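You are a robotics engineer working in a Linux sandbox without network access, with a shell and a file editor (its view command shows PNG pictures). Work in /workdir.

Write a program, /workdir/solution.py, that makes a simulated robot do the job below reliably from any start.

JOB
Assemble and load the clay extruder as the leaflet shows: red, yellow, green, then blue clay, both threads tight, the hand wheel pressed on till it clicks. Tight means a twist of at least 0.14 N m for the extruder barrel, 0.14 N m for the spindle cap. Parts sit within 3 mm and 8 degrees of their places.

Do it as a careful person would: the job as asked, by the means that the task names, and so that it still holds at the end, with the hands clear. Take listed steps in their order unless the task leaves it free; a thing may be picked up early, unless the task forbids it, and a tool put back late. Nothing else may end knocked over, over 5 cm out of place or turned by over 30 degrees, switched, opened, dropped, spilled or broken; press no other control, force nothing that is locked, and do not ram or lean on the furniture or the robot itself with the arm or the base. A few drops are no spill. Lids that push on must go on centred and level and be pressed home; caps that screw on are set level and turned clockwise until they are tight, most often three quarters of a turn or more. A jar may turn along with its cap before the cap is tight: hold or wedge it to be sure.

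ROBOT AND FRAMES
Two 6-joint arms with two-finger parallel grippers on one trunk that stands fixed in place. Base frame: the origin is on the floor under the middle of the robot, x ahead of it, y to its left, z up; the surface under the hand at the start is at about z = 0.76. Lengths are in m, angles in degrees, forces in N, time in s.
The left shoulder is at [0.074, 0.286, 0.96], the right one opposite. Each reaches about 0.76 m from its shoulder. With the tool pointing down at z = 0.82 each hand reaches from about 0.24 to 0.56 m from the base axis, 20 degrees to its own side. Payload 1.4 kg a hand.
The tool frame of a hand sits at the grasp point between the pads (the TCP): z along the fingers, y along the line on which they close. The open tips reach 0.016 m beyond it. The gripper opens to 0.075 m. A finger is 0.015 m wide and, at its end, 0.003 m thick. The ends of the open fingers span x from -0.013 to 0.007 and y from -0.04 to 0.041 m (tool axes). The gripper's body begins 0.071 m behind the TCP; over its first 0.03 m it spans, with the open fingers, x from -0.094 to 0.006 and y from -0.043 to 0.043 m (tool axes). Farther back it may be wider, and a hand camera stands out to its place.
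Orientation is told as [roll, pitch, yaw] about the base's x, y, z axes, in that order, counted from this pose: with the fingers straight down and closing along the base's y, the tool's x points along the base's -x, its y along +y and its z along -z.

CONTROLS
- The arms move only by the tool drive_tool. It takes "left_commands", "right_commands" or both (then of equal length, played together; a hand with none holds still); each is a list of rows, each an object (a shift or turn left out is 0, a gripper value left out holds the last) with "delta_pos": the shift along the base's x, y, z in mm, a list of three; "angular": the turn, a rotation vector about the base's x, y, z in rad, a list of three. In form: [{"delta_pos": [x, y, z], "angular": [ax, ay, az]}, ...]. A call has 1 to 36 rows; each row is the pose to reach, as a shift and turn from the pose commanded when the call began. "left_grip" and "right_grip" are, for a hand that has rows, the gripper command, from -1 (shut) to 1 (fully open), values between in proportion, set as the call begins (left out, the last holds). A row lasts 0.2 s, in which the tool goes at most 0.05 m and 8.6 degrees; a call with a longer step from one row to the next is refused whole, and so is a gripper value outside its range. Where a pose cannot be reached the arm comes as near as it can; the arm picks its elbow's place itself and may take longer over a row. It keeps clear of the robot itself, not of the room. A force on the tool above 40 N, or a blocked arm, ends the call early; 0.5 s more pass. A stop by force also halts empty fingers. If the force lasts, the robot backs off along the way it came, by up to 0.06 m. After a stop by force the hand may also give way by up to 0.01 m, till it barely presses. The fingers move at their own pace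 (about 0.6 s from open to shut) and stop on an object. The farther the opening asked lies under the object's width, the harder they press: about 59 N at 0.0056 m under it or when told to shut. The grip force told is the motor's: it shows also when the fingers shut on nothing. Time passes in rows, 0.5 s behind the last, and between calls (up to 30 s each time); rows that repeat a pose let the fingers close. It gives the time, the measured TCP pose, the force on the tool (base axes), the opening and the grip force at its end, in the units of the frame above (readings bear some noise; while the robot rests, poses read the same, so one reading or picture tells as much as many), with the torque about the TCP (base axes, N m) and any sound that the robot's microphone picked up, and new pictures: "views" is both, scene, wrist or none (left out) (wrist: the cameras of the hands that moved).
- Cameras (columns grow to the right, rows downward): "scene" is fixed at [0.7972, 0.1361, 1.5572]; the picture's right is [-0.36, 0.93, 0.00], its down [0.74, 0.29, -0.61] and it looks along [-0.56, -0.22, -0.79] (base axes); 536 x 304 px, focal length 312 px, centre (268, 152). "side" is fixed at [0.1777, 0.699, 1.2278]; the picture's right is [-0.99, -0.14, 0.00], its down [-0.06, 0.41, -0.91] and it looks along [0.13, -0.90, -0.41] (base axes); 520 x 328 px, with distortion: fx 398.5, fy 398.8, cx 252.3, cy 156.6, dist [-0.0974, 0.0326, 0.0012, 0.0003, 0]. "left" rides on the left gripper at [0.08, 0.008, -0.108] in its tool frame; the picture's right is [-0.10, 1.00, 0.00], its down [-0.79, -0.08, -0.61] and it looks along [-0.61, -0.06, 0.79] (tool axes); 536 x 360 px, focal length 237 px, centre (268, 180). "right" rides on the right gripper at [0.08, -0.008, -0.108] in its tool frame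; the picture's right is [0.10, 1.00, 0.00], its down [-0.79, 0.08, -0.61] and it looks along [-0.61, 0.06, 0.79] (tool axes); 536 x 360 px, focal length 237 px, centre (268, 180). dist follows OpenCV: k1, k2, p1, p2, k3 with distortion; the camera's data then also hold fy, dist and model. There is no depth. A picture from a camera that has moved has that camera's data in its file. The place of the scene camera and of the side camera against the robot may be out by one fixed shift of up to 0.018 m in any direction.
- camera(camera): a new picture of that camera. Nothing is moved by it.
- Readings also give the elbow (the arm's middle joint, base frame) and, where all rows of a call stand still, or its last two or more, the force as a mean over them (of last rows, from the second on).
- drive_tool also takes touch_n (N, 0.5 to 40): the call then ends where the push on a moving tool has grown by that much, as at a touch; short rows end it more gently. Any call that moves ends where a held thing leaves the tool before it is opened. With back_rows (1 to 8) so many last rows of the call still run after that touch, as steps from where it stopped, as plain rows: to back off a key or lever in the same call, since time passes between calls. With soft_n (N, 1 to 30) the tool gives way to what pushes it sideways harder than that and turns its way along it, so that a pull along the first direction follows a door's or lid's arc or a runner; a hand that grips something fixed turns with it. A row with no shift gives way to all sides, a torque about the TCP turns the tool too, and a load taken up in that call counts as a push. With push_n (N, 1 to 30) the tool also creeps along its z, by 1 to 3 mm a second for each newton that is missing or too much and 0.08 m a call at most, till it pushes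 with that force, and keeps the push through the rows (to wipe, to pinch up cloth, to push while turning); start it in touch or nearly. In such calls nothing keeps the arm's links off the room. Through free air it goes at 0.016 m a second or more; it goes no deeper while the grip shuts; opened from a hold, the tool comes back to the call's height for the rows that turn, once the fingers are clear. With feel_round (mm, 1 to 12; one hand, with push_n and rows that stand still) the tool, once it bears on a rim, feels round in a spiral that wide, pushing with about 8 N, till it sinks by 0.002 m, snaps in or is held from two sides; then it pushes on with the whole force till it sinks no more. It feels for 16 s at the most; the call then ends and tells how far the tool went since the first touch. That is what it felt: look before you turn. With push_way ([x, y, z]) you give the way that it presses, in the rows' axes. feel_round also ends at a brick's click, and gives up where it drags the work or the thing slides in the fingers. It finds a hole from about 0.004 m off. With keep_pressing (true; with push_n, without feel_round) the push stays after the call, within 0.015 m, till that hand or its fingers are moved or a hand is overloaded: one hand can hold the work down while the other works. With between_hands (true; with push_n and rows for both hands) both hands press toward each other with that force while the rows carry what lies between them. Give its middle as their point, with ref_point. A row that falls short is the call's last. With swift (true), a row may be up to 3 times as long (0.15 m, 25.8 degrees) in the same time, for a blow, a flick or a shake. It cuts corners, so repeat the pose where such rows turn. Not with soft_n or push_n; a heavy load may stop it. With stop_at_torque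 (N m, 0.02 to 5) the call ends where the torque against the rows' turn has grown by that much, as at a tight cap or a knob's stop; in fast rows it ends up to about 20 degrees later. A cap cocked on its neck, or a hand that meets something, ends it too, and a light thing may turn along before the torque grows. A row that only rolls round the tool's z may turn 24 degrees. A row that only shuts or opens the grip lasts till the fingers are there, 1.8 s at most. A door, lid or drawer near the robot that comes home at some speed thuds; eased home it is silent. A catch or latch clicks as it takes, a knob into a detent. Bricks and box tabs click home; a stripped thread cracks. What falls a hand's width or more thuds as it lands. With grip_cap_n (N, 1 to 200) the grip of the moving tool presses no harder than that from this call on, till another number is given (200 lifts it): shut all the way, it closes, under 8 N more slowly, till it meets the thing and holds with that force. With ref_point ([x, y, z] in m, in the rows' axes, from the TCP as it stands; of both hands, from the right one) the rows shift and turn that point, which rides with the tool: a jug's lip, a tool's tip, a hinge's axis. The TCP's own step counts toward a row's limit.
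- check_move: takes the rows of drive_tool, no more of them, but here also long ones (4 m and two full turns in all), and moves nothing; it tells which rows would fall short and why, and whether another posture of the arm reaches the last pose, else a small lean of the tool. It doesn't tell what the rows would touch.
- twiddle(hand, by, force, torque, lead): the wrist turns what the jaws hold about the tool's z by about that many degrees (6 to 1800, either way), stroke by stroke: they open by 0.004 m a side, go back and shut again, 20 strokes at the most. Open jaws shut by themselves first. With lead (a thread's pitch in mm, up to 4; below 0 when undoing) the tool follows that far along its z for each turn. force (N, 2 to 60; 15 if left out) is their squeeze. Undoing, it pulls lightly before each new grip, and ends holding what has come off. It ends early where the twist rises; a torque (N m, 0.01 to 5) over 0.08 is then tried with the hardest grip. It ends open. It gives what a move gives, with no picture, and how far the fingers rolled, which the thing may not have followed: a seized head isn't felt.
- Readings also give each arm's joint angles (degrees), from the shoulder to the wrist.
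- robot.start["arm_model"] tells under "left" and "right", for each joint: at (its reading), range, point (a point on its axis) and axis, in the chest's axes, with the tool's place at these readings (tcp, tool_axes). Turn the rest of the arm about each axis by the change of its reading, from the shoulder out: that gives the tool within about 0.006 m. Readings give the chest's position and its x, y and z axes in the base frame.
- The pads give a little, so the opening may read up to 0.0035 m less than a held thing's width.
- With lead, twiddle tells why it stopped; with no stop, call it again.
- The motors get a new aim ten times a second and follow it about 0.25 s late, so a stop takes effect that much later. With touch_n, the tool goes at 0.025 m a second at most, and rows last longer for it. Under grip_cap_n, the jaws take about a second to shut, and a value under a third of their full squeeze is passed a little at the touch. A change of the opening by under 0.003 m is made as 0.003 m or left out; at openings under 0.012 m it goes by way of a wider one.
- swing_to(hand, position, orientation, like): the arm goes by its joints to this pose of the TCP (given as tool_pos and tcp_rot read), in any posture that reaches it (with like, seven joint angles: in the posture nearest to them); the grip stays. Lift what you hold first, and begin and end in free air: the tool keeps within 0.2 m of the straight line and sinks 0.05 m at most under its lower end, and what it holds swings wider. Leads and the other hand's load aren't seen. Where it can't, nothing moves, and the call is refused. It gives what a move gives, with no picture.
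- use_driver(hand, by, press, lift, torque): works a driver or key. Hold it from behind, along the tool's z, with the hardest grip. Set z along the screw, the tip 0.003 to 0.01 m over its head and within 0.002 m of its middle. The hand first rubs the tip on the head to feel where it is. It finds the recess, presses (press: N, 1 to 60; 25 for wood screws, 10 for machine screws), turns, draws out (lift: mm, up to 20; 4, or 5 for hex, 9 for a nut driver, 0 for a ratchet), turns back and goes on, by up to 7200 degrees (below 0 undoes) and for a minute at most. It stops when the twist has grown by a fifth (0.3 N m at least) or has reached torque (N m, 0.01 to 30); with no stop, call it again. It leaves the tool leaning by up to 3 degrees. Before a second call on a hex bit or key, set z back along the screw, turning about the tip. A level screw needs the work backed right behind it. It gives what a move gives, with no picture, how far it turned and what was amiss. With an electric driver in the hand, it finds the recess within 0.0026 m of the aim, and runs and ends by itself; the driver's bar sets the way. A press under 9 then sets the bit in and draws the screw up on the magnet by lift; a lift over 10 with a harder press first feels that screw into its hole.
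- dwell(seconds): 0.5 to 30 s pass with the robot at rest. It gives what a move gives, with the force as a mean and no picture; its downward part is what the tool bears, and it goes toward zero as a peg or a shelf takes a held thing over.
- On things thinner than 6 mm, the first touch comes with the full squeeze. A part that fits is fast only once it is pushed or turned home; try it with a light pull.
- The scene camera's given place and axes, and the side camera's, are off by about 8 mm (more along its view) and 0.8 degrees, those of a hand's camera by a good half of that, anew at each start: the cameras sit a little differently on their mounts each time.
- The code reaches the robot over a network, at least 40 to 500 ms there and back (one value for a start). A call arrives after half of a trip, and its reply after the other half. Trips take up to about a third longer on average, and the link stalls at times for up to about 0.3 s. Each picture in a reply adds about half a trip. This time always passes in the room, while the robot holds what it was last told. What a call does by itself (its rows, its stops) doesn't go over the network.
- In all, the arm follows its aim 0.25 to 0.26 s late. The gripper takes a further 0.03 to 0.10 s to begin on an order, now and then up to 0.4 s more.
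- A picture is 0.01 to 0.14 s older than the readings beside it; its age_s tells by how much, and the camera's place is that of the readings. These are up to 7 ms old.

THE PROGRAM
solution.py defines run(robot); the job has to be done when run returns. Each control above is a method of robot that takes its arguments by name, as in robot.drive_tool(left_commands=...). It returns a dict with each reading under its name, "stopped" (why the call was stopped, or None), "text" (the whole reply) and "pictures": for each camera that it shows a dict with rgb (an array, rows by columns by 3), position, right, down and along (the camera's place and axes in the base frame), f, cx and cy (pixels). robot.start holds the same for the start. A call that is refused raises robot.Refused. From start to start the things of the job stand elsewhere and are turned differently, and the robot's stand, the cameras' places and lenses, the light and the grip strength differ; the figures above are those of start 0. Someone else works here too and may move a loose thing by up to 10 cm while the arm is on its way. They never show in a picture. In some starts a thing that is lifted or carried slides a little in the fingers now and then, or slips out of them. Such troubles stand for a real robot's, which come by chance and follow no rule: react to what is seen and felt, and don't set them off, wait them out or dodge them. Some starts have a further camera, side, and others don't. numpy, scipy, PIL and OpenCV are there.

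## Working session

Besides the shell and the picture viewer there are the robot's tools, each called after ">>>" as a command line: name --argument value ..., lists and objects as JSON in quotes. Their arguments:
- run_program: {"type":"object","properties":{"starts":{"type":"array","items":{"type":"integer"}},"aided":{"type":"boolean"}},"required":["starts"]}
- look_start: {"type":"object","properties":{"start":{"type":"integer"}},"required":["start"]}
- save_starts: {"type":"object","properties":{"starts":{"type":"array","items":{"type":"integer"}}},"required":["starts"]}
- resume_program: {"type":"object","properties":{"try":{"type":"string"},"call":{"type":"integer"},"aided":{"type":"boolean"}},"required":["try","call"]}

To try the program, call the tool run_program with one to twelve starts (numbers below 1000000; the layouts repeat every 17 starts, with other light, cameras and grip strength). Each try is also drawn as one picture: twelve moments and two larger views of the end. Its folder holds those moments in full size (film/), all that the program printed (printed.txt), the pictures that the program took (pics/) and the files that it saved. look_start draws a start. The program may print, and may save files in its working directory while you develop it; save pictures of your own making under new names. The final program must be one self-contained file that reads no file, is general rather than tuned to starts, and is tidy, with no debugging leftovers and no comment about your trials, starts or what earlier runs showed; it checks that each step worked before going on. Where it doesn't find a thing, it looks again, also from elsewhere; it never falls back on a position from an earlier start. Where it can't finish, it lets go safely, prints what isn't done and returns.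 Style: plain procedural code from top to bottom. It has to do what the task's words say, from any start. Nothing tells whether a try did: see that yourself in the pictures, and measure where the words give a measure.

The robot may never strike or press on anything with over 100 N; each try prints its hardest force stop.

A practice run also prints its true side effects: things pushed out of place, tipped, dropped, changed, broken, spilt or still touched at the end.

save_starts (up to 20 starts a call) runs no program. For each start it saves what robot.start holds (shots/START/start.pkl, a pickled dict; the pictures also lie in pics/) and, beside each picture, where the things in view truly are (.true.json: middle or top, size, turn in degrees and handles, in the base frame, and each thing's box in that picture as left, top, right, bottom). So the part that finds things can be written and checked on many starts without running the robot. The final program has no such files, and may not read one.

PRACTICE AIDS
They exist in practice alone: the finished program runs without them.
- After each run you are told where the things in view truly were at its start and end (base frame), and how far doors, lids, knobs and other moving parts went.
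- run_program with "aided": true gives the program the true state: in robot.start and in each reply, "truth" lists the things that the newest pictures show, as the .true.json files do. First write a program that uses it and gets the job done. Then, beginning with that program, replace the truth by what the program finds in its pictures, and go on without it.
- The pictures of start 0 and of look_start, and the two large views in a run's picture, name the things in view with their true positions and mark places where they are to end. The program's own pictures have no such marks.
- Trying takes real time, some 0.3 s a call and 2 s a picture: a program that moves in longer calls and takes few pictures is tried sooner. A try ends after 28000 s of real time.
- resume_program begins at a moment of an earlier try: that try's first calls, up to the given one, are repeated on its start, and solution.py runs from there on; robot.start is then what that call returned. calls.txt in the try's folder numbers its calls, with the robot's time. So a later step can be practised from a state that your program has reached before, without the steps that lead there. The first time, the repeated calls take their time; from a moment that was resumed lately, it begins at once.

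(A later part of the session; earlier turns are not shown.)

```bash
cd /workdir && cat src/b_shapes.py
```

```text
# ---------------------------------------------------------------- shapes

BOARD_TOP, TABLE_TOP = 0.769, 0.760
BOARD_HALF, MAT_HALF = (0.150, 0.300), (0.1482, 0.2984)
STAND_ON_BOARD = np.array([0.05, 0, 0])
BRIDGE_TOP, BOSS_TOP = 0.046, 0.060


def turned_shape(outlines, drums):
    """A round part, in mm about its middle: outlines of (radius, height, 1 for a mark) and opaque drums."""
    outlines = [np.array([(point + (0,))[:3] for point in outline]) * [MM, MM, 1] for outline in outlines]
    corners = np.vstack(outlines)
    heights = np.linspace(corners[:, 1].min(), corners[:, 1].max(), 2 + int(np.ptp(corners[:, 1]) / 0.012))
    heights = (heights[1:] + heights[:-1]) / 2
    radii = [max([r for r, bottom, top in drums if bottom - 5 < z / MM < top + 5], default=14) for z in heights]
    return Bag(outlines=outlines, solids=[drum(*d) for d in drums], half=corners[:, 1].max(), radius=corners[:, 0].max(),
               balls=np.c_[heights[:, None] * EZ, np.array(radii) * MM])


def plug_shape(radius, half, bevel, marks=()):
    outline = [(0, -half), (radius - bevel, -half), (radius, bevel - half), (radius, half - bevel),
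               (radius - bevel, half), (0, half)]
    return turned_shape([outline] + list(marks), [(radius, bevel - half, half - bevel), (radius - bevel, -half, half)])


PELLET = plug_shape(9.5, 9, 1.3)
DIE = plug_shape(11, 5.5, 1.2, [[(4, 5.5), (3.7, 5.5, 1), (3.4, 5.5)], [(3.4, -5.5), (3.7, -5.5, 1), (4, -5.5)]])
PISTON = plug_shape(9.8, 7, 1.2, [[(10, -2), (10, -1.5, 1), (10, 1.5, 1), (10, 2)]])
BARREL = turned_shape([[(19, -54), (20.8, -54, 1), (21.6, -53), (21.6, -40, 1), (19, -40)],
                       [(13, 35), (14.2, 35, 1), (14.2, 40, 1), (13, 40)],
                       [(13.5, -30), (13.5, 54), (11, 54)]], [(21.6, -54, -40), (14.2, 35, 40)])
CAP = turned_shape([[(14, -30), (14, -36, 1), (18.5, -36), (20, -34.5), (20, -17.5), (18.5, -16), (4.8, -16),
                     (4.8, 26), (4, 26), (4, 36), (0, 36)]], [(19.8, -36, -16), (4.8, -16, 36)])
WHEEL = turned_shape([[(0, -13), (11.5, -13), (12, -12.5), (12, 0), (20, 0), (21.8, 1.8), (21.8, 11.2), (20, 13), (0, 13)]],
                     [(12, -13, 0), (21.8, 1.8, 11.2), (20, 0, 13)])
STAND = Bag(solids=[box((-50, 50), (-60, 60), (0, 11.5)), box((-24.5, 24.5), (-45.6, 45.6), (0, 46)), drum(15, 46, 60)])
MAT = Bag(solids=[])

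FINGER_EDGES = np.array([[(6.2, 2.8, 13.9), (6.2, 7.4, -12.1)], [(6.5, 8.3, -15.1), (6.4, 22.0, -47.5)],
                         [(-5.2, -0.3, 14.5), (-44.5, 1.8, -29.2)], [(5.6, 1.0, 15.0), (5.7, 2.0, 15.1)]]) * MM
FINGER_PIECES = np.array([[(x, y, z) for xs, ys, z in cuts for x in xs for y in ys] for cuts in (
    [((6, -4.5), (0, 2.5), 15.3), ((6.3, -30), (0.5, 7.6), -13)],
    [((6.3, -30), (0.5, 7.6), -13), ((6.5, -80), (3.5, 30), -66)])]) * MM
FINGER = [hull(piece) for piece in FINGER_PIECES]
PALM = [box((-94, 7), (-46, 46), (-110, -62)), box((-80, -8), (-36, 36), (-200, -110)),
        box((66, 98), (-24, 24), (-132, -116))]
FINGER_BALLS = np.array([[2.5, 1.5, 13, 3], [-2, 1.5, 12.5, 3.5], [1, 2, 4, 5], [-9, 2, 3, 5], [-1, 3, -10, 7],
                         [-19, 3, -11, 7], [-4, 6, -28, 10], [-31, 5, -29, 10], [-8, 13, -50, 14], [-48, 12, -52, 15],
                         [-8, 14, -68, 15], [-72, 12, -70, 16]]) * MM
PALM_BALLS = np.array([[x, y, -90, 24] for x in (-16, -44, -72) for y in (-24, 24)]
                      + [[-44, 0, -125, 38], [-44, 0, -170, 46], [83, 0, -112, 20], [52, 0, -125, 10],
                         [22, 0, -130, 12]]) * MM


def line_edge(a, b, count):
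    """Rows of (point, direction) along a straight edge."""
    a, b = np.array(a, float), np.array(b, float)
    return np.c_[np.linspace(a, b, count + 2)[1:-1], np.tile(unit(b - a), (count, 1))]


def square_edge(x, y, z, count):
    corners = [(-x, -y, z), (-x, y, z), (x, y, z), (x, -y, z), (-x, -y, z)]
    return np.vstack([line_edge(a, b, count) for a, b in zip(corners, corners[1:])])


def ring_edge(radius, z):
    angles = np.linspace(0, 2 * np.pi, 8 + int(radius * 2600), endpoint=False)
    c, s = np.cos(angles), np.sin(angles)
    return np.c_[radius * c, radius * s, z + 0 * c, -s, c, 0 * c]


def facing(eye, edges):
    """Which edges of a level outline round the z axis lie on the eye's side."""
    outward = np.cross(edges[:, 3:], EZ)
    return (outward * edges[:, :3]).sum(1) * (outward * (eye - edges[:, :3])).sum(1) > 0


def stand_edges(eye):
    foot, plate = square_edge(0.05, 0.06, 0, 24), square_edge(0.0496, 0.06, 0.011, 24)
    rim = ring_edge(0.0148, BOSS_TOP)
    return np.vstack([foot[facing(eye, foot)], plate[~facing(eye, plate)], square_edge(0.0245, 0.0456, 0.0459, 20),
                      rim[~facing(eye, rim)], ring_edge(0.0116, BOSS_TOP)])


def turned_edges(outline, eye):
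    """The silhouette of an outline turned about the z axis, and the marks on it that face the eye."""
    points, edges = outline[:, :2], [np.zeros((0, 6))]
    normals = np.diff(points, axis=0)[:, ::-1] * [1, -1]
    for (radius, z), mark, before, after in zip(points[1:], outline[1:, 2], normals, normals[1:]):
        ring = ring_edge(radius, z)
        sight = np.c_[ring[:, :2] @ eye[:2] / radius - radius, eye[2] - ring[:, 2]]
        if mark:
            edges.append(ring[(sight @ before > 0) | (sight @ after > 0)])
        elif before[0] * after[1] > before[1] * after[0]:
            edges.append(ring[(sight @ before > 0) != (sight @ after > 0)])
    for (radius, bottom), (other, top) in zip(points, points[1:]):
        if abs(radius - other) < 1e-4 and top - bottom > 3.5 * MM and norm(eye[:2]) > radius:
            for side in (-1, 1):
                foot = radius * heading(bearing(eye) + side * np.arccos(radius / norm(eye[:2])))
                edges.append(line_edge(foot + EZ * bottom, foot + EZ * top, int(((top - bottom) / MM) ** 0.75)))
    return np.vstack(edges)


def finger_edges(opening):
    edges = np.vstack([line_edge(a + EY * opening / 2, b + EY * opening / 2, count)
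                       for (a, b), count in zip(FINGER_EDGES, (14, 16, 18, 3))])
    return np.vstack([edges, edges * [1, -1, 1, 1, -1, 1]])


def hand_solids(opening):
    finger = [planes - np.outer(planes[:, 1] * opening / 2, [0, 0, 0, 1]) for planes in FINGER]
    return finger + [planes * [1, -1, 1, 1] for planes in finger] + PALM


def placed(matrix, edges):
    return np.c_[apply(matrix, edges[:, :3]), edges[:, 3:] @ matrix[:3, :3].T]


# ---------------------------------------------------------------- what is known, and how well

JOINT_PLAY = np.array([0.2, 0.2, 0.2, 0.25, 0.2, 0.2]) * DEG


def new_slots(job, spreads):
    """Room in the one covariance that ties together the arms' flaws and the places of all things."""
    job.cov = block_diag(job.cov, np.diag(np.square(spreads)))
    return slice(len(job.cov) - len(spreads), len(job.cov))


def new_thing(job, name, shape, matrix, parent=None, spreads=np.zeros(6)):
    thing = Bag(name=name, shape=shape, pose=matrix, parent=parent, slots=new_slots(job, spreads), state="lost")
    job.things.append(thing)
    return thing


def new_arm(job, start, hand):
    """An arm's flaws are a small twist in each joint and in the tool, and each joint's passing play."""
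    points = np.array(start["arm_model"][hand]["point"]) + start["chest position"]
    spreads = np.tile([1.5 * MM] * 3 + [0.5 * DEG] * 3, (8, 1))
    spreads[0] = [10 * MM] * 3 + [1.2 * DEG] * 3
    spreads[range(6), 3 + np.array(JOINT_AXES)] = np.array([1.5, 1.5, 2, 3, 3, 3]) * DEG
    spreads[7] = JOINT_PLAY
    arm = Bag(name=hand, shape=None, base=np.r_[points[0, :2], points[1, 2]], flaws=np.zeros(48), links=LINK_POSES,
              slots=new_slots(job, spreads.ravel()), held=None, opening=start[hand + "_gripper_width"],
              mount=inverse(read_pose(start, hand)) @ camera_pose(start["pictures"][hand]),
              drag=FRICTION.copy(), sag=np.zeros(6), kick=1.25 * FRICTION)
    arm.camera = new_thing(job, hand + " camera", None, arm.mount, arm, [4 * MM] * 3 + [0.4 * DEG] * 3)
    arm.q = arm.aim = ideal_joints(arm, read_pose(start, hand))
    return arm


def is_arm(thing):
    return thing.name in HANDS


def world_pose(thing):
    if thing is None:
        return np.eye(4)
    return tool_pose(thing) if is_arm(thing) else world_pose(thing.parent) @ thing.pose


def place_of(thing):
    return world_pose(thing)[:3, 3]


def axis_of(thing):
    return world_pose(thing)[:3, 2]


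def sensitivity(job, thing, point):
    """How a point on the thing shifts and turns with each of the unknowns."""
    rows = np.zeros((6, len(job.cov)))
    if thing is not None and is_arm(thing):
        chain = frames(thing, thing.q)
        before = [a[:3, :3] @ link[:3, :3] for a, link in zip([np.eye(4)] + chain, thing.links)]
        rows[:, thing.slots] = np.hstack([carried_twist(axes, point - frame[:3, 3]) for axes, frame in zip(before, chain)]
                                         + [jacobian(thing, point)])
    elif thing is not None:
        rows = sensitivity(job, thing.parent, point)
        rows[:, thing.slots] = carried_twist(world_pose(thing.parent)[:3, :3], point - place_of(thing))
    return rows


def correct(job, change):
    for thing in job.things:
        thing.pose = twisted(thing.pose, change[thing.slots])
    for arm in job.arms:
        arm.flaws = arm.flaws + change[arm.slots]
        arm.links = [link @ twisted(np.eye(4), twist) for link, twist in zip(LINK_POSES, arm.flaws.reshape(8, 6))]


def doubt(job, thing, shift, tilt=0.0, axes=np.eye(3)):
    """Allow that the thing has shifted and turned by about so much along these axes of the room."""
    axes = world_pose(thing.parent)[:3, :3].T @ axes
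    root = block_diag(axes * shift, axes * tilt)
    job.cov[thing.slots, thing.slots] += root @ root.T


def put(job, thing, state, parent, matrix, shift, tilt, axes=np.eye(3)):
    """Start afresh from this pose of the thing in the room."""
    thing.state, thing.parent, thing.pose = state, parent, inverse(world_pose(parent)) @ matrix
    job.cov[thing.slots] = job.cov[:, thing.slots] = 0
    doubt(job, thing, shift, tilt, axes)


def note_joints(job, arm, q, least=0.0):
    """Take over new joint readings; the farther the arm has moved, the less is known of its play."""
    keep = np.exp(-(norm(q - arm.q) + least) / (15 * DEG))
    play = slice(arm.slots.stop - 6, arm.slots.stop)
    arm.q, arm.flaws = q, np.r_[arm.flaws[:-6], keep * arm.flaws[-6:]]
    job.cov[play] *= keep
    job.cov[:, play] *= keep
    job.cov[play, play] += np.diag(JOINT_PLAY ** 2) * (1 - keep ** 2)


def other_arm(job, arm):
    return job.arms[1 if arm is job.arms[0] else 0]


def present(job, skip=()):
    """The things with a body whose places are known."""
    return [thing for thing in job.things
            if thing.state != "lost" and thing.shape.solids and not any(thing is other for other in skip)]
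```

```bash
cd /workdir && cat src/d_see.py src/c_move.py
```

```text
# ---------------------------------------------------------------- pictures

TO_FEATURES = np.array([[0.3, 0.55, 0.15], [2.0, -2.0, 0], [0, -2.0, 2.0]], np.float32)
CHANNELS = {"mat": (0.15, 1, 1), "red": (0.3, 1, 1), "yellow": (0.3, 1, 1), "green": (0.3, 1, 1), "blue": (0.3, 1, 1),
            "die": (0.5, 1, 1)}
PIXEL_NOISE = 1.0
NEAR, FAR = (4, 3, 2, 2), (9, 7, 5, 4, 3, 2, 2)


def new_view(job, arm, picture):
    """A hand camera's picture as brightness and two colour differences, with the camera's likely pose."""
    note_joints(job, arm, ideal_joints(arm, camera_pose(picture) @ inverse(arm.mount)), 0.3 * DEG)
    rgb = np.asarray(picture["rgb"], np.float32)
    view = Bag(arm=arm, rgb=rgb, image=cv2.GaussianBlur(rgb, (0, 0), 0.6) @ TO_FEATURES.T, f=picture["f"],
               centre=np.array([picture["cx"], picture["cy"]]) - 0.5, camera=world_pose(arm.camera))
    mask = np.zeros(rgb.shape[:2], np.uint8)
    fingers = FINGER_PIECES + EY * arm.opening / 2
    palm = [(x, y, z) for x in (-0.094, 0.007) for y in (-0.05, 0.05) for z in (-0.062, -0.09)]
    for corners in [*fingers, *(fingers * [1, -1, 1]), palm]:
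        pixels = project(view, corners, arm.camera.pose)
        cv2.fillConvexPoly(mask, cv2.convexHull(np.round(pixels).astype(np.int32)), 1)
    view.free = cv2.dilate(mask, np.ones((7, 7), np.uint8)) == 0
    return view


def take_view(job, arm):
    return new_view(job, arm, job.robot.camera(camera=arm.name)["pictures"][arm.name])


def project(view, points, camera=None):
    local = apply(inverse(view.camera if camera is None else camera), points)
    return local[..., :2] / np.maximum(local[..., 2:], 1e-3) * view.f + view.centre


def ray(view, pixels):
    pixels = (np.asarray(pixels, float) - view.centre) / view.f
    return unit(np.concatenate([pixels, np.ones(pixels.shape[:-1] + (1,))], -1) @ view.camera[:3, :3].T)


def on_level(view, pixels, z):
    rays = ray(view, pixels)
    return view.camera[:3, 3] + rays * (z - view.camera[2, 3]) / np.minimum(rays[..., 2:], -1e-3)


def in_frame(view, pixels, border=4):
    return ((pixels > border) & (pixels < np.array(view.free.shape[::-1]) - border - 1)).all(-1)


def hidden(job, eye, points, skip=(), margin=1.5 * MM):
    """Which points the hands and the known things hide from the eye."""
    covered = np.zeros(len(points), bool)
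    for thing in present(job, skip) + [arm for arm in job.arms if not any(arm is other for other in skip)]:
        back = inverse(world_pose(thing))
        solids = hand_solids(thing.opening) if is_arm(thing) else thing.shape.solids
        covered |= behind(solids, apply(back, eye), apply(back, points), margin)
    return covered


def shape_edges(thing, matrix, eye):
    """The edges that the thing would show to the eye if it stood alone at this pose."""
    eye = apply(inverse(matrix), eye)
    if is_arm(thing):
        return placed(matrix, finger_edges(thing.opening))
    if thing.shape is MAT:
        return placed(matrix, square_edge(*MAT_HALF, 0, 70))
    edges = stand_edges(eye) if thing.shape is STAND else np.vstack([turned_edges(o, eye) for o in thing.shape.outlines])
    return placed(matrix, edges[~behind(thing.shape.solids, eye, edges[:, :3], -0.6 * MM)])


def edge_pixels(view, edges, camera):
    """Where edges lie in the picture, and their normals there."""
    pixels = project(view, edges[:, :3], camera)
    tangents = unit(project(view, edges[:, :3] + 1e-4 * edges[:, 3:], camera) - pixels)
    return pixels, tangents[:, ::-1] * [1, -1]


def find_edges(view, pixels, normals, reach, channels):
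    """For each pixel, how far along its normal the likeliest edge lies, and how strong that is."""
    if not len(pixels):
        return np.zeros(0), np.zeros(0)
    steps = np.arange(-reach - 1, reach + 1.1, 0.5)
    profile = 0
    for aside in (-1, 0, 1):
        grid = (pixels + aside * normals[:, ::-1] * [1, -1])[:, None] + steps[:, None] * normals[:, None]
        profile = profile + cv2.remap(view.image, grid.astype(np.float32), None, cv2.INTER_LINEAR,
                                      borderMode=cv2.BORDER_REPLICATE) / 3
    slope = norm((profile[:, 2:] - profile[:, :-2]) * channels)
    peaks = (slope[:, 1:-1] >= slope[:, :-2]) & (slope[:, 1:-1] > slope[:, 2:])
    merit = peaks * np.sqrt(slope[:, 1:-1]) * np.exp(-0.5 * (steps[2:-2] / (0.7 * reach)) ** 2)
    best, rows = merit.argmax(1) + 1, np.arange(len(pixels))
    a, b, c = slope[rows, best - 1], slope[rows, best], slope[rows, best + 1]
    offsets = steps[best + 1] + 0.5 * np.clip(0.5 * (a - c) / np.minimum(a - 2 * b + c, -1e-6), -1, 1)
    return offsets, b * (merit.max(1) > 0)


def seen_edges(job, view, thing, matrix, camera):
    edges = shape_edges(thing, matrix, camera[:3, 3])
    edges = edges[in_frame(view, project(view, edges[:, :3], camera))]
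    return edges[~hidden(job, camera[:3, 3], edges[:, :3], [thing])]


def match_edges(view, edges, camera, reach, channels):
    """Match edges to the picture. A shift d of point i moves it pull[i] @ d pixels toward its match."""
    pixels, normals = edge_pixels(view, edges, camera)
    depth = (edges[:, :3] - camera[:3, 3]) @ camera[:3, 2]
    offsets, strength = find_edges(view, pixels, normals, reach, channels)
    pull = np.c_[normals * view.f, -(normals * (pixels - view.centre)).sum(1)] / depth[:, None] @ camera[:3, :3].T
    weights = np.clip((strength - 1.5) / 6, 0, 1)
    hits = (weights * np.exp(-0.5 * (offsets / 0.8) ** 2)).sum()
    return Bag(points=edges[:, :3], pull=pull, offsets=offsets, weights=weights, hits=hits, support=hits / (len(edges) + 3))


def new_fit(job, view, things):
    """The poses of the camera and the things, and the ways in which they may be off, each scaled to 1."""
    bodies = [view.arm.camera] + list(things)
    poses = [world_pose(body) for body in bodies]
    rows = np.vstack([sensitivity(job, body, matrix[:3, 3]) for body, matrix in zip(bodies, poses)])
    root = np.linalg.cholesky(rows @ job.cov @ rows.T + np.eye(len(rows)) * 1e-10)
    return Bag(things=things, start=poses, root=root, gain=np.linalg.solve(root, rows @ job.cov).T)


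def refine(job, view, fit, reaches, guess=None):
    """Move the camera and the things, as far as their doubt allows, till their edges meet the picture's."""
    guess = np.zeros(len(fit.root)) if guess is None else guess
    for reach in (*reaches, None):
        camera, *poses = [twisted(m, twist) for m, twist in zip(fit.start, (fit.root @ guess).reshape(-1, 6))]
        matches = [match_edges(view, seen_edges(job, view, thing, matrix, camera), camera, reach or 2,
                               CHANNELS.get(thing.name, (1, 1, 1))) for thing, matrix in zip(fit.things, poses)]
        if reach is None:
            hits, count = sum(m.hits for m in matches), sum(len(m.points) for m in matches)
            return Bag(gain=fit.gain, guess=guess, cov=np.linalg.inv(information), camera=camera, poses=poses,
                       matches=matches, hits=hits, support=hits / (count + 3))
        rows = np.vstack([np.c_[m.pull, np.cross(m.points - matrix[:3, 3], m.pull)] @ fit.root[6 * i + 6:6 * i + 12]
                          - np.c_[m.pull, np.cross(m.points - camera[:3, 3], m.pull)] @ fit.root[:6]
                          for i, (m, matrix) in enumerate(zip(matches, poses))])
        offsets, weights = np.concatenate([m.offsets for m in matches]), np.concatenate([m.weights for m in matches])
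        step = np.zeros(len(guess))
        for scale in np.geomspace(max(reach / 2, 0.5), max(reach / 5, 0.5), 5):
            trust = weights / (1 + ((offsets - rows @ step) / scale) ** 2) ** 1.5 / PIXEL_NOISE ** 2
            information = rows.T @ (rows * trust[:, None]) + np.eye(len(guess))
            step = np.linalg.solve(information, rows.T @ (trust * offsets) - guess)
        guess = guess + step


def accept(job, view, fit):
    correct(job, fit.gain @ fit.guess)
    job.cov = job.cov - fit.gain @ (np.eye(len(fit.cov)) - fit.cov) @ fit.gain.T
    view.camera = world_pose(view.arm.camera)


def edge_maps(view, channels, free=True):
    """How much each pixel looks like an edge, for eight directions of the edge's normal."""
    image = cv2.GaussianBlur(view.image * np.float32(channels), (0, 0), 0.6)
    across, down = (cv2.Sobel(image, cv2.CV_32F, *order, scale=1 / 8) for order in ((1, 0), (0, 1)))
    aa, ad, dd = (across * across).sum(-1), (across * down).sum(-1), (down * down).sum(-1)
    maps = []
    for angle in np.arange(8) * np.pi / 8:
        c, s = float(np.cos(angle)), float(np.sin(angle))
        along = np.sqrt(np.maximum(c * c * aa + 2 * c * s * ad + s * s * dd, 0))
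        strength = np.maximum(along - np.sqrt(np.maximum(aa + dd - along * along, 0)) - 1, 0)
        maps.append(strength / (strength + 4) * (view.free | (not free)))
    return np.array(maps)


def edge_merit(maps, blur, pixels, normals):
    maps = np.pad([cv2.GaussianBlur(layer, (0, 0), blur) for layer in maps], ((0, 0), (1, 1), (1, 1)))
    bins = np.round(bearing(normals) * 8 / np.pi).astype(int) % 8
    index = np.clip(np.round(pixels).astype(int) + 1, 0, np.array(maps.shape[:0:-1]) - 1)
    return maps[bins, index[..., 1], index[..., 0]].sum(-1)


def search(job, view, fit, blurs):
    """Fit from far off: sift many guesses by their edges, then refine the best few."""
    camera, size = fit.start[0], len(fit.root)
    maps = [edge_maps(view, CHANNELS.get(thing.name, (1, 1, 1)), not is_arm(thing)) for thing in fit.things]
    edges = [shape_edges(thing, matrix, camera[:3, 3]) for thing, matrix in zip(fit.things, fit.start[1:])]
    edges = [rows[in_frame(view, project(view, rows[:, :3], camera), -40)] for rows in edges]
    edges = [rows[::1 + len(rows) // 90] for rows in edges]
    guesses = job.random.normal(size=(3000, size)) * 1.2
    for stage, blur in enumerate(blurs):
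        twists, merit = (guesses @ fit.root.T).reshape(len(guesses), -1, 6), 0
        axes = turn(twists[:, 0, 3:]) @ camera[:3, :3]
        for i, (layers, rows, matrix) in enumerate(zip(maps, edges, fit.start[1:]), 1):
            points = (rows[:, :3] - matrix[:3, 3]) @ turn(-twists[:, i, 3:])
            local = (points + (matrix[:3, 3] + twists[:, i, :3] - camera[:3, 3] - twists[:, 0, :3])[:, None]) @ axes
            pixels = local[..., :2] / np.maximum(local[..., 2:], 1e-3) * view.f + view.centre
            merit = merit + edge_merit(layers, blur, pixels, edge_pixels(view, rows, camera)[1])
        best = guesses[np.argsort(-merit)[:50]]
        guesses = np.repeat(best, 30, 0) + job.random.normal(size=(1500, size)) * 0.35 * 0.67 ** stage
    fits = [refine(job, view, fit, FAR[2:] if blurs[0] > 4 else NEAR, guess) for guess in (*best[:16:4], None)]
    return max(fits, key=lambda one: one.support + 0.002 * (one.hits - 0.5 * one.guess @ one.guess))
FRICTION = np.array([0.4, 1.8, 1.2, 1.35, 1.05, 1.05]) * DEG
```

```bash
cd /workdir && cat old/src1/b_move.py && cat exp/common.py exp/e1.py exp/e2.py && cat dev.py build.py && cat t13.py t14.py
```

```text
# ---------------------------------------------------------------- keeping clear

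BOARD_TOP = 0.769
TABLE_TOP = 0.760
SHELF = (np.array([-0.15, -0.48, 0.82]), np.array([0.168, 0.48, 0.895]))
FINGER_BALLS = np.array([[-0.002, 0.001, 0.011, 0.005], [-0.004, 0.003, 0.000, 0.008], [-0.009, 0.006, -0.016, 0.012],
                         [-0.012, 0.012, -0.038, 0.017], [-0.040, 0.006, -0.050, 0.016],
                         [-0.012, 0.016, -0.062, 0.019], [-0.070, 0.006, -0.066, 0.016]])
HAND_BALLS = np.array([[x, y, -0.090, 0.024] for x in (-0.016, -0.044, -0.072) for y in (-0.024, 0.024)]
                      + [[-0.044, 0, -0.125, 0.038], [-0.044, 0, -0.170, 0.046], [0.083, 0, -0.112, 0.018],
                         [0.052, 0, -0.125, 0.010], [0.022, 0, -0.130, 0.012]])
TIP_BALLS = [0, 1, len(FINGER_BALLS), len(FINGER_BALLS) + 1]


def hand_balls(opening, held=None):
    """Balls (x, y, z, radius) in the tool frame that cover the hand and what it holds."""
    finger = FINGER_BALLS + [0, opening / 2, 0, 0]
    balls = [finger, finger * [1, -1, 1, 1], HAND_BALLS]
    if held:
        balls.append(part_balls(held.kind, held.in_hand))
    return np.vstack(balls)


def part_balls(kind, matrix):
    balls = np.array(kind.balls)
    return np.c_[apply(matrix, balls[:, :1] * EZ), balls[:, 1]]


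def arm_balls(arm, q, local):
    """Centres and radii of the balls round the hand and the forearm, for many sets of joint angles."""
    chain = frames(arm, np.atleast_2d(q))
    tool = chain[6]
    hand = np.einsum("nij,kj->nki", tool[:, :3, :3], local[:, :3]) + tool[:, None, :3, 3]
    elbow, wrist = chain[2][:, None, :3, 3], chain[3][:, None, :3, 3]
    forearm = elbow + (wrist - elbow) * np.linspace(0, 1, 5)[:, None]
    return np.concatenate([hand, forearm], 1), np.r_[local[:, 3], np.full(5, 0.05)]


def box_distance(points, low, high):
    gap = np.maximum(low - points, points - high)
    return norm(np.maximum(gap, 0)) + np.minimum(gap.max(-1), 0)


def room_gaps(job, centres, radii, skip=()):
    """Each ball's gap to the shelf, the leaflet behind the board, the stand and the parts."""
    gaps = box_distance(centres, *SHELF)
    if job.board is not None:
        local = apply(inverse(job.board), centres)
        gaps = np.minimum(gaps, (BOARD_HALF[0] + 0.015 - local[..., 0]) * 0.85 + local[..., 2] * 0.53
                          + np.maximum(abs(local[..., 1]) - 0.33, 0))
        if "stand" not in skip:
            local = apply(inverse(job.stand), centres)
            for low, high in STAND_BOXES:
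                gaps = np.minimum(gaps, box_distance(local, low, high))
    for part in job.parts.values():
        if part.name not in skip and part.state in ("loose", "fitted"):
            balls = part_balls(part.kind, part_pose(job, part))
            gaps = np.minimum(gaps, (norm(centres[..., None, :] - balls[:, :3]) - balls[:, 3]).min(-1))
    return gaps - radii


def clearance(job, arm, q, local=None, skip=(), floor=True, other_q=None):
    """The least gap between this arm and all else, for each set of joint angles."""
    local = hand_balls(arm.opening, arm.held) if local is None else local
    centres, radii = arm_balls(arm, q, local)
    gaps = room_gaps(job, centres, radii, skip)
    above = centres[..., 2] - radii - BOARD_TOP
    if not floor:
        above[:, TIP_BALLS] = 1
        above[:, 2 * len(FINGER_BALLS) + len(HAND_BALLS):len(local)] = 1
    gaps = np.minimum(gaps, above).min(1)
    if "arm" not in skip:
        other = job.arms[OTHER[arm.hand]]
        theirs, sizes = arm_balls(other, other.q if other_q is None else other_q, hand_balls(other.opening, other.held))
        between = norm(centres[:, :, None] - theirs[0]) - radii[:, None] - sizes
        gaps = np.minimum(gaps, between.min((1, 2)) - 0.01)
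    return gaps


def joint_line(a, b, step=2 * DEG):
    return np.linspace(a, b, 2 + int(abs(b - a).max() / step))


def tool_line(arm, a, b, step=0.008):
    """Joint readings along a straight move of the true tool, or None if it leaves the reach."""
    twist = np.r_[b[:3, 3] - a[:3, 3], turn_vector(b[:3, :3] @ a[:3, :3].T)]
    count = 2 + int(max(norm(twist[:3]) / step, norm(twist[3:]) / (4 * DEG)))
    path = [joints_for(arm, twisted(a, twist * t), 0) for t in np.linspace(0, 1, count)]
    return None if any(q is None for q in path) else np.array(path)


def plan(job, arm, goal):
    """A clear way through joint space: straight if it can be, else over one or two stops."""
    room = 0.02 if arm.held is None else 0.025
    ends = [(q, clearance(job, arm, q)[0] - 2 * MM, tool_pose(arm, q)[:3, 3]) for q in (arm.q, goal)]

    def clear(a, b):
        path = joint_line(a, b, 3 * DEG)
        places = tool_pose(arm, path)[:, :3, 3]
        need = np.min([np.full(len(path), room)] + [gap + 0.25 * norm(places - end) for _, gap, end in ends], 0)
        return np.all(clearance(job, arm, path) >= need)

    def cost(*stops):
        return sum(norm((b - a) * [3, 3, 2, 1.2, 1, 0.7]) for a, b in zip(stops, stops[1:]))

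    if clear(arm.q, goal):
        return [goal]
    mix = job.random.random((600, 1))
    spread = job.random.uniform(3, 35, (600, 1)) * DEG
    stops = arm.q + (goal - arm.q) * mix + job.random.normal(size=(600, 6)) * spread
    stops = stops[slack(stops) > 5 * DEG]
    stops = sorted(stops[clearance(job, arm, stops) > room], key=lambda q: cost(arm.q, q, goal))
    firsts, lasts = [], []
    for stop in stops:
        out, home = clear(arm.q, stop), clear(stop, goal)
        if out and home:
            return [stop, goal]
        firsts += [stop] * int(out)
        lasts += [stop] * int(home)
    for a, b in sorted(((a, b) for a in firsts[:25] for b in lasts[:25]), key=lambda s: cost(arm.q, *s, goal)):
        if clear(a, b):
            return [a, b, goal]
    raise Trouble("no clear way for the %s arm" % arm.hand)


# ---------------------------------------------------------------- moving

def take_reading(job, reading):
    job.reading = reading
    for hand, arm in job.arms.items():
        arm.q = ideal_joints(arm, read_pose(reading, hand))
        arm.opening = reading[hand + "_gripper_width"]
    return reading


def drive(job, arm, aims, grip=None, **options):
    """Send the motors through these joint aims, a row each, or more rows where a step is too long."""
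    poses, joints = [frames(arm, arm.aim, False)[6]], [arm.aim]
    for aim in np.clip(aims, Q_LOW, Q_HIGH):
        for count in range(1, 40):
            steps = np.linspace(joints[-1], aim, count + 1)
            tools = frames(arm, steps, False)[6]
            turns = turn_vector(tools[1:, :3, :3] @ tools[:-1, :3, :3].transpose(0, 2, 1))
            if norm(np.diff(tools[:, :3, 3], axis=0)).max() < 0.048 and norm(turns).max() < 8.3 * DEG:
                break
        poses += list(tools[1:])
        joints += list(steps[1:])
    if grip is not None:
        arm.grip = options[arm.hand + "_grip"] = float(np.clip(grip, -1, 1))
    for first in range(0, len(poses) - 1, 36):
        origin, rest = poses[first], poses[first + 1:first + 37]
        rows = [{"delta_pos": ((p[:3, 3] - origin[:3, 3]) / MM).tolist(),
                 "angular": turn_vector(p[:3, :3] @ origin[:3, :3].T).tolist()} for p in rest]
        reading = take_reading(job, job.robot.drive_tool(**{arm.hand + "_commands": rows}, **options))
        arm.aim = arm.q if reading["stopped"] else joints[first + len(rest)]
        if reading["stopped"]:
            break
    return reading


def with_friction(path):
    """Aims that lead each moving joint by as much as its friction holds it back."""
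    lead, aims = np.zeros(6), []
    for before, q in zip(path, path[1:]):
        lead = np.where(abs(q - before) > 0.03 * DEG, np.sign(q - before) * FRICTION, lead)
        aims.append(q + lead)
    return aims


def paced(arm, path, speed):
    """The path cut into rows of about speed (m a row) that start and end gently."""
    tools = tool_pose(arm, path)
    turns = turn_vector(tools[1:, :3, :3] @ tools[:-1, :3, :3].transpose(0, 2, 1))
    steps = np.maximum(norm(np.diff(tools[:, :3, 3], axis=0)), 0.3 * norm(turns))
    marks = np.r_[0, np.cumsum(np.maximum(steps, 0.2 * abs(np.diff(path, axis=0)).max(1)) + 1e-9)]
    count = int(np.ceil(marks[-1] / speed + 0.7))
    shares = np.ones(count)
    shares[[0, -1]] = 0.6, 0.35
    wanted = np.r_[0, np.cumsum(shares)] / shares.sum() * marks[-1]
    return np.array([np.interp(wanted, marks, column) for column in path.T]).T


def follow(job, arm, path, speed, **options):
    path = np.vstack([arm.q, path[1:]])
    return drive(job, arm, with_friction(paced(arm, path, speed)), **options)


def travel(job, arm, goal, **options):
    """Go to these joint angles round whatever is in the way."""
    stops = [arm.q] + plan(job, arm, goal)
    path = np.vstack([joint_line(a, b) for a, b in zip(stops, stops[1:])])
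    reading = follow(job, arm, path, 0.04 if arm.held is None else 0.03, **options)
    if reading["stopped"] or norm(tool_pose(arm)[:3, 3] - tool_pose(arm, goal)[:3, 3]) > 0.03:
        raise Trouble("the %s arm did not get where it was sent: %s" % (arm.hand, reading["stopped"]))


def slide(job, arm, target, speed=0.012, **options):
    """Move the true tool straight to the target."""
    path = tool_line(arm, tool_pose(arm), target)
    if path is None:
        raise Trouble("out of the %s arm's reach" % arm.hand)
    return follow(job, arm, path, speed, **options)


def set_grip(job, arm, opening, force=None, rows=2):
    """Open or shut the fingers while the joints rest."""
    options = {} if force is None else {"grip_cap_n": force}
    return drive(job, arm, [arm.q] * rows, grip=opening / 0.0375 - 1, **options)
import pickle, time
np.set_printoptions(precision=4,suppress=True,linewidth=170)
class Rec:
    def __init__(s,robot):
        s.robot=robot;s.start=robot.start;s.log=[];s.tag='';s.truth={};s.pellets=[]
    def __getattr__(s,name):
        def call(**k):
            r=getattr(s.robot,name)(**k)
            e={kk:v for kk,v in r.items() if kk!='text'}
            s.log.append(dict(tag=s.tag,call=name,args=k,r=e,n=len(s.log)+1))
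            if r.get('stopped'): print('  STOP',name,r['stopped'])
            ex=[l for l in r['text'].split('\n') if l and not l.startswith(('left','right','chest','time_s'))]
            if ex and name!='camera': print('  TEXT',ex)
            s.last=r
            return r
        return call
    def save(s,job=None):
        pickle.dump(s.log,open('log.pkl','wb'))
        if job: pickle.dump({k:v for k,v in vars(job).items() if k!='robot'},open('job.pkl','wb'))
def true_things(S):
    import json,glob
    out={}
    for f in glob.glob('/workdir/shots/%d/pics/*.true.json'%(S%17)):
        for t in json.load(open(f))['things']: out[(t['name'],tuple(t['centre']))]=t
    return list(out.values())
def exp_job(robot,S):
    T=true_things(S);st=[t for t in T if t['name']=='extruder stand'][0]
    job=Bag(robot=Rec(robot),arms={h:new_arm(robot.start,h) for h in HANDS},parts={},random=np.random.default_rng(0),
        stand=pose([*st['centre'][:2],BOARD_TOP]),stand_cov=np.diag([.3*MM,.3*MM,.1*DEG])**2,reading=robot.start)
    job.board=shifted(job.stand,-STAND_ON_BOARD)
    for i,t in enumerate(T):
        if t['name'].startswith('extruder') and 'barrel' not in t['name']: continue
        n=t['name'].split()[-1]
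        if n=='pellet': n+=str(sum(k.startswith('pellet') for k in job.parts))
        job.parts[n]=Bag(name=n,kind=Bag(balls=[(0,max(t['size'])*.6)]),state='loose',pose=pose(t['centre']))
    return job
def gaze_q(job,arm,point,dist,lean,yaw_off=0,pixel=(0,-75),room=0.015):
    d=arm.mount[:3,:3]@unit(np.array([pixel[0]/237,pixel[1]/237,1]))
    yaw=np.arctan2(*(point-arm.base)[1::-1])+yaw_off
    R=tool_rotation(yaw,lean);p=point-R@(arm.mount[:3,3]+d*dist)
    q=joints_for(arm,pose(p,R))
    if q is None or clearance(job,arm,q)[0]<room: return None
    return q
def snap(job,arm):
    r=job.robot.camera(camera=arm.hand)
    v=new_view(arm,r['pictures'][arm.hand]);v.truth=r.get('truth');v.n=len(job.robot.log);return v
def settle(job,arm,rows=1): return drive(job,arm,[arm.q]*rows)
def calibrate(job,arm):
    n=0
    for dist,lean,off in [(.3,0,0),(.28,15,25),(.25,10,-25),(.2,25,0),(.3,-10,-15),(.17,15,30),(.17,20,-30),(.22,35,10)]:
        q=gaze_q(job,arm,job.stand[:3,3]+[0,0,.03],dist,lean*DEG,off*DEG,room=.05 if n<2 else .03)
        if q is None: print('skip',dist,lean,off);continue
        travel(job,arm,q);v=snap(job,arm)
        fit=search_scene(job,v,job.stand_cov) if n<2 else fit_scene(job,v,(8,6,4,3,2,2),job.stand_cov)
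        tip=fit.change[:3]+np.cross(fit.change[3:6],job.stand[:3,3]+[0,0,.04]-v.camera[:3,3])
        print(arm.hand,((arm.q-q)/DEG).round(1),round(support(fit.mat),2),round(support(fit.block),2),(tip/MM).round(1),(fit.change[3:6]/DEG).round(2))
        if support(fit.block)>.45: accept_fit(job,v,fit);n+=1
    print((arm.flaws.reshape(8,6)/[MM,MM,MM,DEG,DEG,DEG]).round(1))
def park(job,arm):
    travel(job,arm,joints_for(arm,pose([.27,.33*SIDE[arm.hand],.98],tool_rotation(0,0))))
def viewpoints(job,arm,point,near,far,count=600,room=.015,px=((-110,-130),(110,-60)),skip=()):
    b=np.arctan2(*(point-arm.base)[1::-1]);out=[];U=job.random.uniform
    for _ in range(count):
        R=tool_rotation(b+U(-85,85)*DEG,U(-15,95)*DEG);d=arm.mount[:3,:3]@unit(np.r_[U(*px)/237,1])
        T=pose(point-R@(arm.mount[:3,3]+d*U(near,far)),R)
        if slack(ideal_joints(arm,T))<2*DEG: continue
        q=joints_for(arm,T)
        if q is not None: out.append(q)
    out=np.array(out).reshape(-1,6)
    return out[clearance(job,arm,out,skip=skip)>room] if len(out) else out
def calibrate(job,arm,N=7):
    Q=viewpoints(job,arm,job.stand[:3,3]+[0,0,.02],.2,.33,room=.06);Q=Q[np.array([frames(arm,q)[7][2,3] for q in Q])>.93]
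    done=[];n=0
    for i in range(N):
        q=Q[np.argmax(np.min([norm((Q-d)*[2,1,1,1,1,1]) for d in done],0))] if done else Q[np.argmin(abs(Q[:,4:]).sum(1))]
        done.append(q);travel(job,arm,q);v=snap(job,arm)
        fit=search_scene(job,v,job.stand_cov) if n<3 else fit_scene(job,v,(10,8,6,4,3,2,2),job.stand_cov)
        tip=fit.change[:3]+np.cross(fit.change[3:6],job.stand[:3,3]+[0,0,.04]-v.camera[:3,3])
        print(arm.hand,(q/DEG).round(),((arm.q-q)/DEG).round(1),round(support(fit.mat),2),round(support(fit.block),2),(tip/MM).round(1),(fit.change[3:6]/DEG).round(2))
        if support(fit.block)>.45: accept_fit(job,v,fit);n+=1
def keep(views,v,tag,**k): views.append(Bag(**{kk:x for kk,x in vars(v).items() if kk not in('arm','image')},hand=v.arm.hand,tag=tag,**k))
def run(robot):
    job=exp_job(robot,10);L,R=job.arms['left'],job.arms['right'];views=[]
    try:
        for arm in (L,R): park(job,arm)
        for arm in (L,R):
            job.robot.tag='cal';calibrate(job,arm);park(job,arm)
        for arm in (L,R):
            for part in job.parts.values():
                c=part.pose[:3,3]
                if (c[1]>0.01)!=(arm is L) or part.name in('pellet2','pellet3'): continue
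                job.robot.tag=part.name
                for dists,lean,off,pix in [((.14,.16,.18),0,0,(0,-130)),((.07,.085,.1,.12),35,40,(0,-130)),((.07,.085,.1,.12),40,-40,(0,-130))]+([((.09,.1,.12,.15),45,0,(0,-130)),((.09,.1,.12,.15),35,80,(0,-130)),((.09,.1,.12,.15),35,-80,(0,-130))] if part.name in('barrel','cap') else []):
                    for d in dists:
                        q=gaze_q(job,arm,c,d,lean*DEG,off*DEG,pix,.012)
                        if q is not None: break
                    else: print('none',part.name,lean,off);continue
                    travel(job,arm,q);v=snap(job,arm);v.tag=part.name;views.append(Bag(**{k:x for k,x in vars(v).items() if k not in('arm','image')},hand=arm.hand))
                    print(part.name,d,lean,off,v.n,project(v,c).round(0))
            park(job,arm)
        job.robot.tag='mutual'
        for a,b in((L,R),(R,L)):
            s=SIDE[a.hand]
            T=pose([.33,.06*s,.95],tool_rotation(-30*s*DEG,30*DEG))
            travel(job,a,joints_for(a,T))
            for lean,off,d in[(50,0,.17),(35,-35*s,.2),(50,35*s,.2),(70,-20*s,.17)]:
                q=gaze_q(job,b,apply(tool_pose(a),[0,0,-.02]),d,lean*DEG,off*DEG,(0,-110),.015)
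                if q is None: print('none',lean,off);continue
                travel(job,b,q)
                for w in(.075,.02):
                    set_grip(job,a,w);v=snap(job,b);v.tag='mutual';v.other=tool_pose(a);v.other_open=a.opening;views.append(Bag(**{k:x for k,x in vars(v).items() if k not in('arm','image')},hand=b.hand))
            for w in(.075,.05,.03,.015,0):
                set_grip(job,a,w);v=snap(job,a);v.tag='own';views.append(Bag(**{k:x for k,x in vars(v).items() if k not in('arm','image')},hand=a.hand))
            set_grip(job,a,.075)
            park(job,b);park(job,a)
    finally:
        job.robot.save(job);pickle.dump(views,open('views.pkl','wb'))
def run(robot):
    job=exp_job(robot,10);L,R=job.arms['left'],job.arms['right'];views=[]
    b=job.parts['barrel'];b.pose=along_axis(b.pose[:3,3],EY);b.kind.balls=[(-.045,.026),(-.02,.016),(0,.016),(.02,.016),(.045,.016)]
    try:
        for arm in (L,R): park(job,arm)
        for arm in (L,R):
            job.robot.tag='cal';calibrate(job,arm);park(job,arm)
        for arm,name,near,far,dirs in[(L,'barrel',.1,.13,[(-1,0,.3),(-1,0,2),(-.5,1,.5),(-.5,-1,.5)]),(L,'piston',.055,.09,[(-1,0,.3),(-1,0,2)]),(R,'wheel',.08,.12,[(-1,0,.15),(0,1,.15)]),(R,'cap',.1,.13,[(-1,0,2),(-1,-.5,.3)])]:
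            c=job.parts[name].pose[:3,3];Q=viewpoints(job,arm,c,near,far,3000,.016,((-120,-150),(120,-70)));print(name,len(Q))
            if not len(Q): continue
            E=unit(frames(arm,Q)[7][:,:3,3]-c)
            for d in dirs:
                i=np.argmax(E@unit(np.array(d)));travel(job,arm,Q[i]);v=snap(job,arm)
                fit=fit_scene(job,v,(10,8,6,4,3,2,2),job.stand_cov);print(E[i],round(support(fit.mat),2),len(fit.mat.points),fit.change[:3]/MM)
                v.camera=fit.camera;keep(views,v,name)
        for arm in (L,R): park(job,arm)
        a,b=R,L
        qa=joints_for(a,pose([.36,-.0,.93],tool_rotation(45*DEG,30*DEG)));travel(job,a,qa);set_grip(job,a,.03)
        c=apply(tool_pose(a),[0,0,-.025]);Q=viewpoints(job,b,c,.14,.22,3000,.035,((-150,-130),(150,-70)));print('mutual',len(Q))
        E=unit(frames(b,Q)[7][:,:3,3]-c);i=np.argmax(E@tool_pose(a)[:3,1]);print(E[i]@tool_pose(a)[:3,:3]);travel(job,b,Q[i])
        for roll in(0,35,70,-35,-70):
            travel(job,a,qa+[0,0,0,0,0,roll*DEG])
            for w in(.075,.02):
                set_grip(job,a,w);v=snap(job,b);keep(views,v,'mutual',other=tool_pose(a),other_open=a.opening)
    finally:
        job.robot.save(job);pickle.dump(views,open('views.pkl','wb'))
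import glob
for f in sorted(glob.glob('/workdir/src/[a-x]_*.py')): exec(compile(open(f).read(),f,'exec'))
import pickle,time,sys
np.set_printoptions(precision=4,suppress=True,linewidth=170)
def draw(im,uv,col,sc=1):
    for u in uv:
        if abs(u).max()<5000: cv2.circle(im,(int((u[0]+.5)*sc),int((u[1]+.5)*sc)),1,col,-1)
def up(view,sc=1): return cv2.resize(view.rgb.astype(np.uint8),None,fx=sc,fy=sc,interpolation=cv2.INTER_CUBIC)
def sheet(ims,cols,name='v/a.png'):
    H=max(i.shape[0] for i in ims);W=max(i.shape[1] for i in ims)
    ims=[np.pad(i,((0,H-i.shape[0]),(0,W-i.shape[1]),(0,0))) for i in ims]
    while len(ims)%cols: ims.append(ims[0]*0)
    cv2.imwrite(name,np.vstack([np.hstack(ims[i:i+cols]) for i in range(0,len(ims),cols)])[:,:,::-1])
def crop(im,u,r):
    p=np.pad(im,((r,r),(r,r),(0,0)));x=int(np.clip(u[0],0,im.shape[1]));y=int(np.clip(u[1],0,im.shape[0]));return p[y:y+2*r,x:x+2*r].copy()
def blank_job(st):
    job=Bag(random=np.random.default_rng(0),cov=np.zeros((0,0)),things=[]);job.arms=[new_arm(job,st,h) for h in HANDS];return job
def start(S): return pickle.load(open('/workdir/shots/%d/start.pkl'%S,'rb'))
import sys,glob
files=sorted(glob.glob('/workdir/src/[a-x]_*.py'))+sys.argv[1:]
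open('/workdir/solution.py','w').write('\n\n'.join(open(f).read().rstrip('\n')+'\n' for f in files))
from dev import *
import lib0
L=pickle.load(open('runs/007_start10/log.pkl','rb'));st=start(10)
job=blank_job(st);job.board=new_thing(job,'mat',MAT,pose([.42,.01,BOARD_TOP]));job.stand=new_thing(job,'stand',STAND,pose([.47,.01,BOARD_TOP]));job.stand.state='loose'
for arm in job.arms:
    v=new_view(job,arm,st['pictures'][arm.name]);fit=search(job,v,new_fit(job,v,[arm]),(5,3,2));accept(job,v,fit);print(fit.support,twist_between(arm.mount,arm.camera.pose)/[MM,MM,MM,DEG,DEG,DEG])
ims=[]
for e in L:
    r=e['r']
    if 'time_s' in r:
        last=r
        for arm in job.arms: note_joints(job,arm,ideal_joints(arm,read_pose(r,arm.name)));arm.opening=r[arm.name+'_gripper_width']
    for h,p in r.get('pictures',{}).items():
        arm=job.arms[HANDS.index(h)];q0=arm.q;t=time.time();v=new_view(job,arm,p);c0=v.camera
        f0=new_fit(job,v,[job.board,job.stand]);fit=search(job,v,f0,(7,7,4,4,2.5))
        print(e['n'],h,(arm.q/DEG).round(),((arm.q-q0)/DEG).round(1),[round(m.support,2) for m in fit.matches],[len(m.points) for m in fit.matches],(twist_between(c0,fit.camera)/[MM,MM,MM,DEG,DEG,DEG]).round(1),round(fit.guess@fit.guess,1),round(time.time()-t,2))
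        if fit.support>.5: accept(job,v,fit)
        if e['n']>=46:
            im=up(v);draw(im,project(v,np.vstack([m.points for m in fit.matches]),fit.camera),(255,0,0));draw(im,project(v,np.array([[.513,-.157,.783]])),(255,255,0));ims.append(im)
for arm in job.arms: print((arm.flaws.reshape(8,6)/[MM,MM,MM,DEG,DEG,DEG]).round(1))
sheet(ims,2)
from dev import *
import lib0
L=pickle.load(open('runs/007_start10/log.pkl','rb'));st=start(10);job=blank_job(st)
for e in L:
    r=e['r']
    if 'time_s' in r: last=r
    for h,p in r.get('pictures',{}).items():
        arm=job.arms[HANDS.index(h)];T=read_pose(last,h);C=camera_pose(p);d=twist_between(T@arm.mount,C)
        print(e['n'],h,(lib0.q_read(last,h)/DEG).round(),((ideal_joints(arm,T)-lib0.q_read(last,h))/DEG).round(1),p.get('age_s'),(d/[MM,MM,MM,DEG,DEG,DEG]).round(1),last[h+'_force'])
print(L[49]['r']['truth']);print({k:v for k,v in L[49]['r']['pictures']['right'].items() if k!='rgb'});print(L[48]['r'])
```

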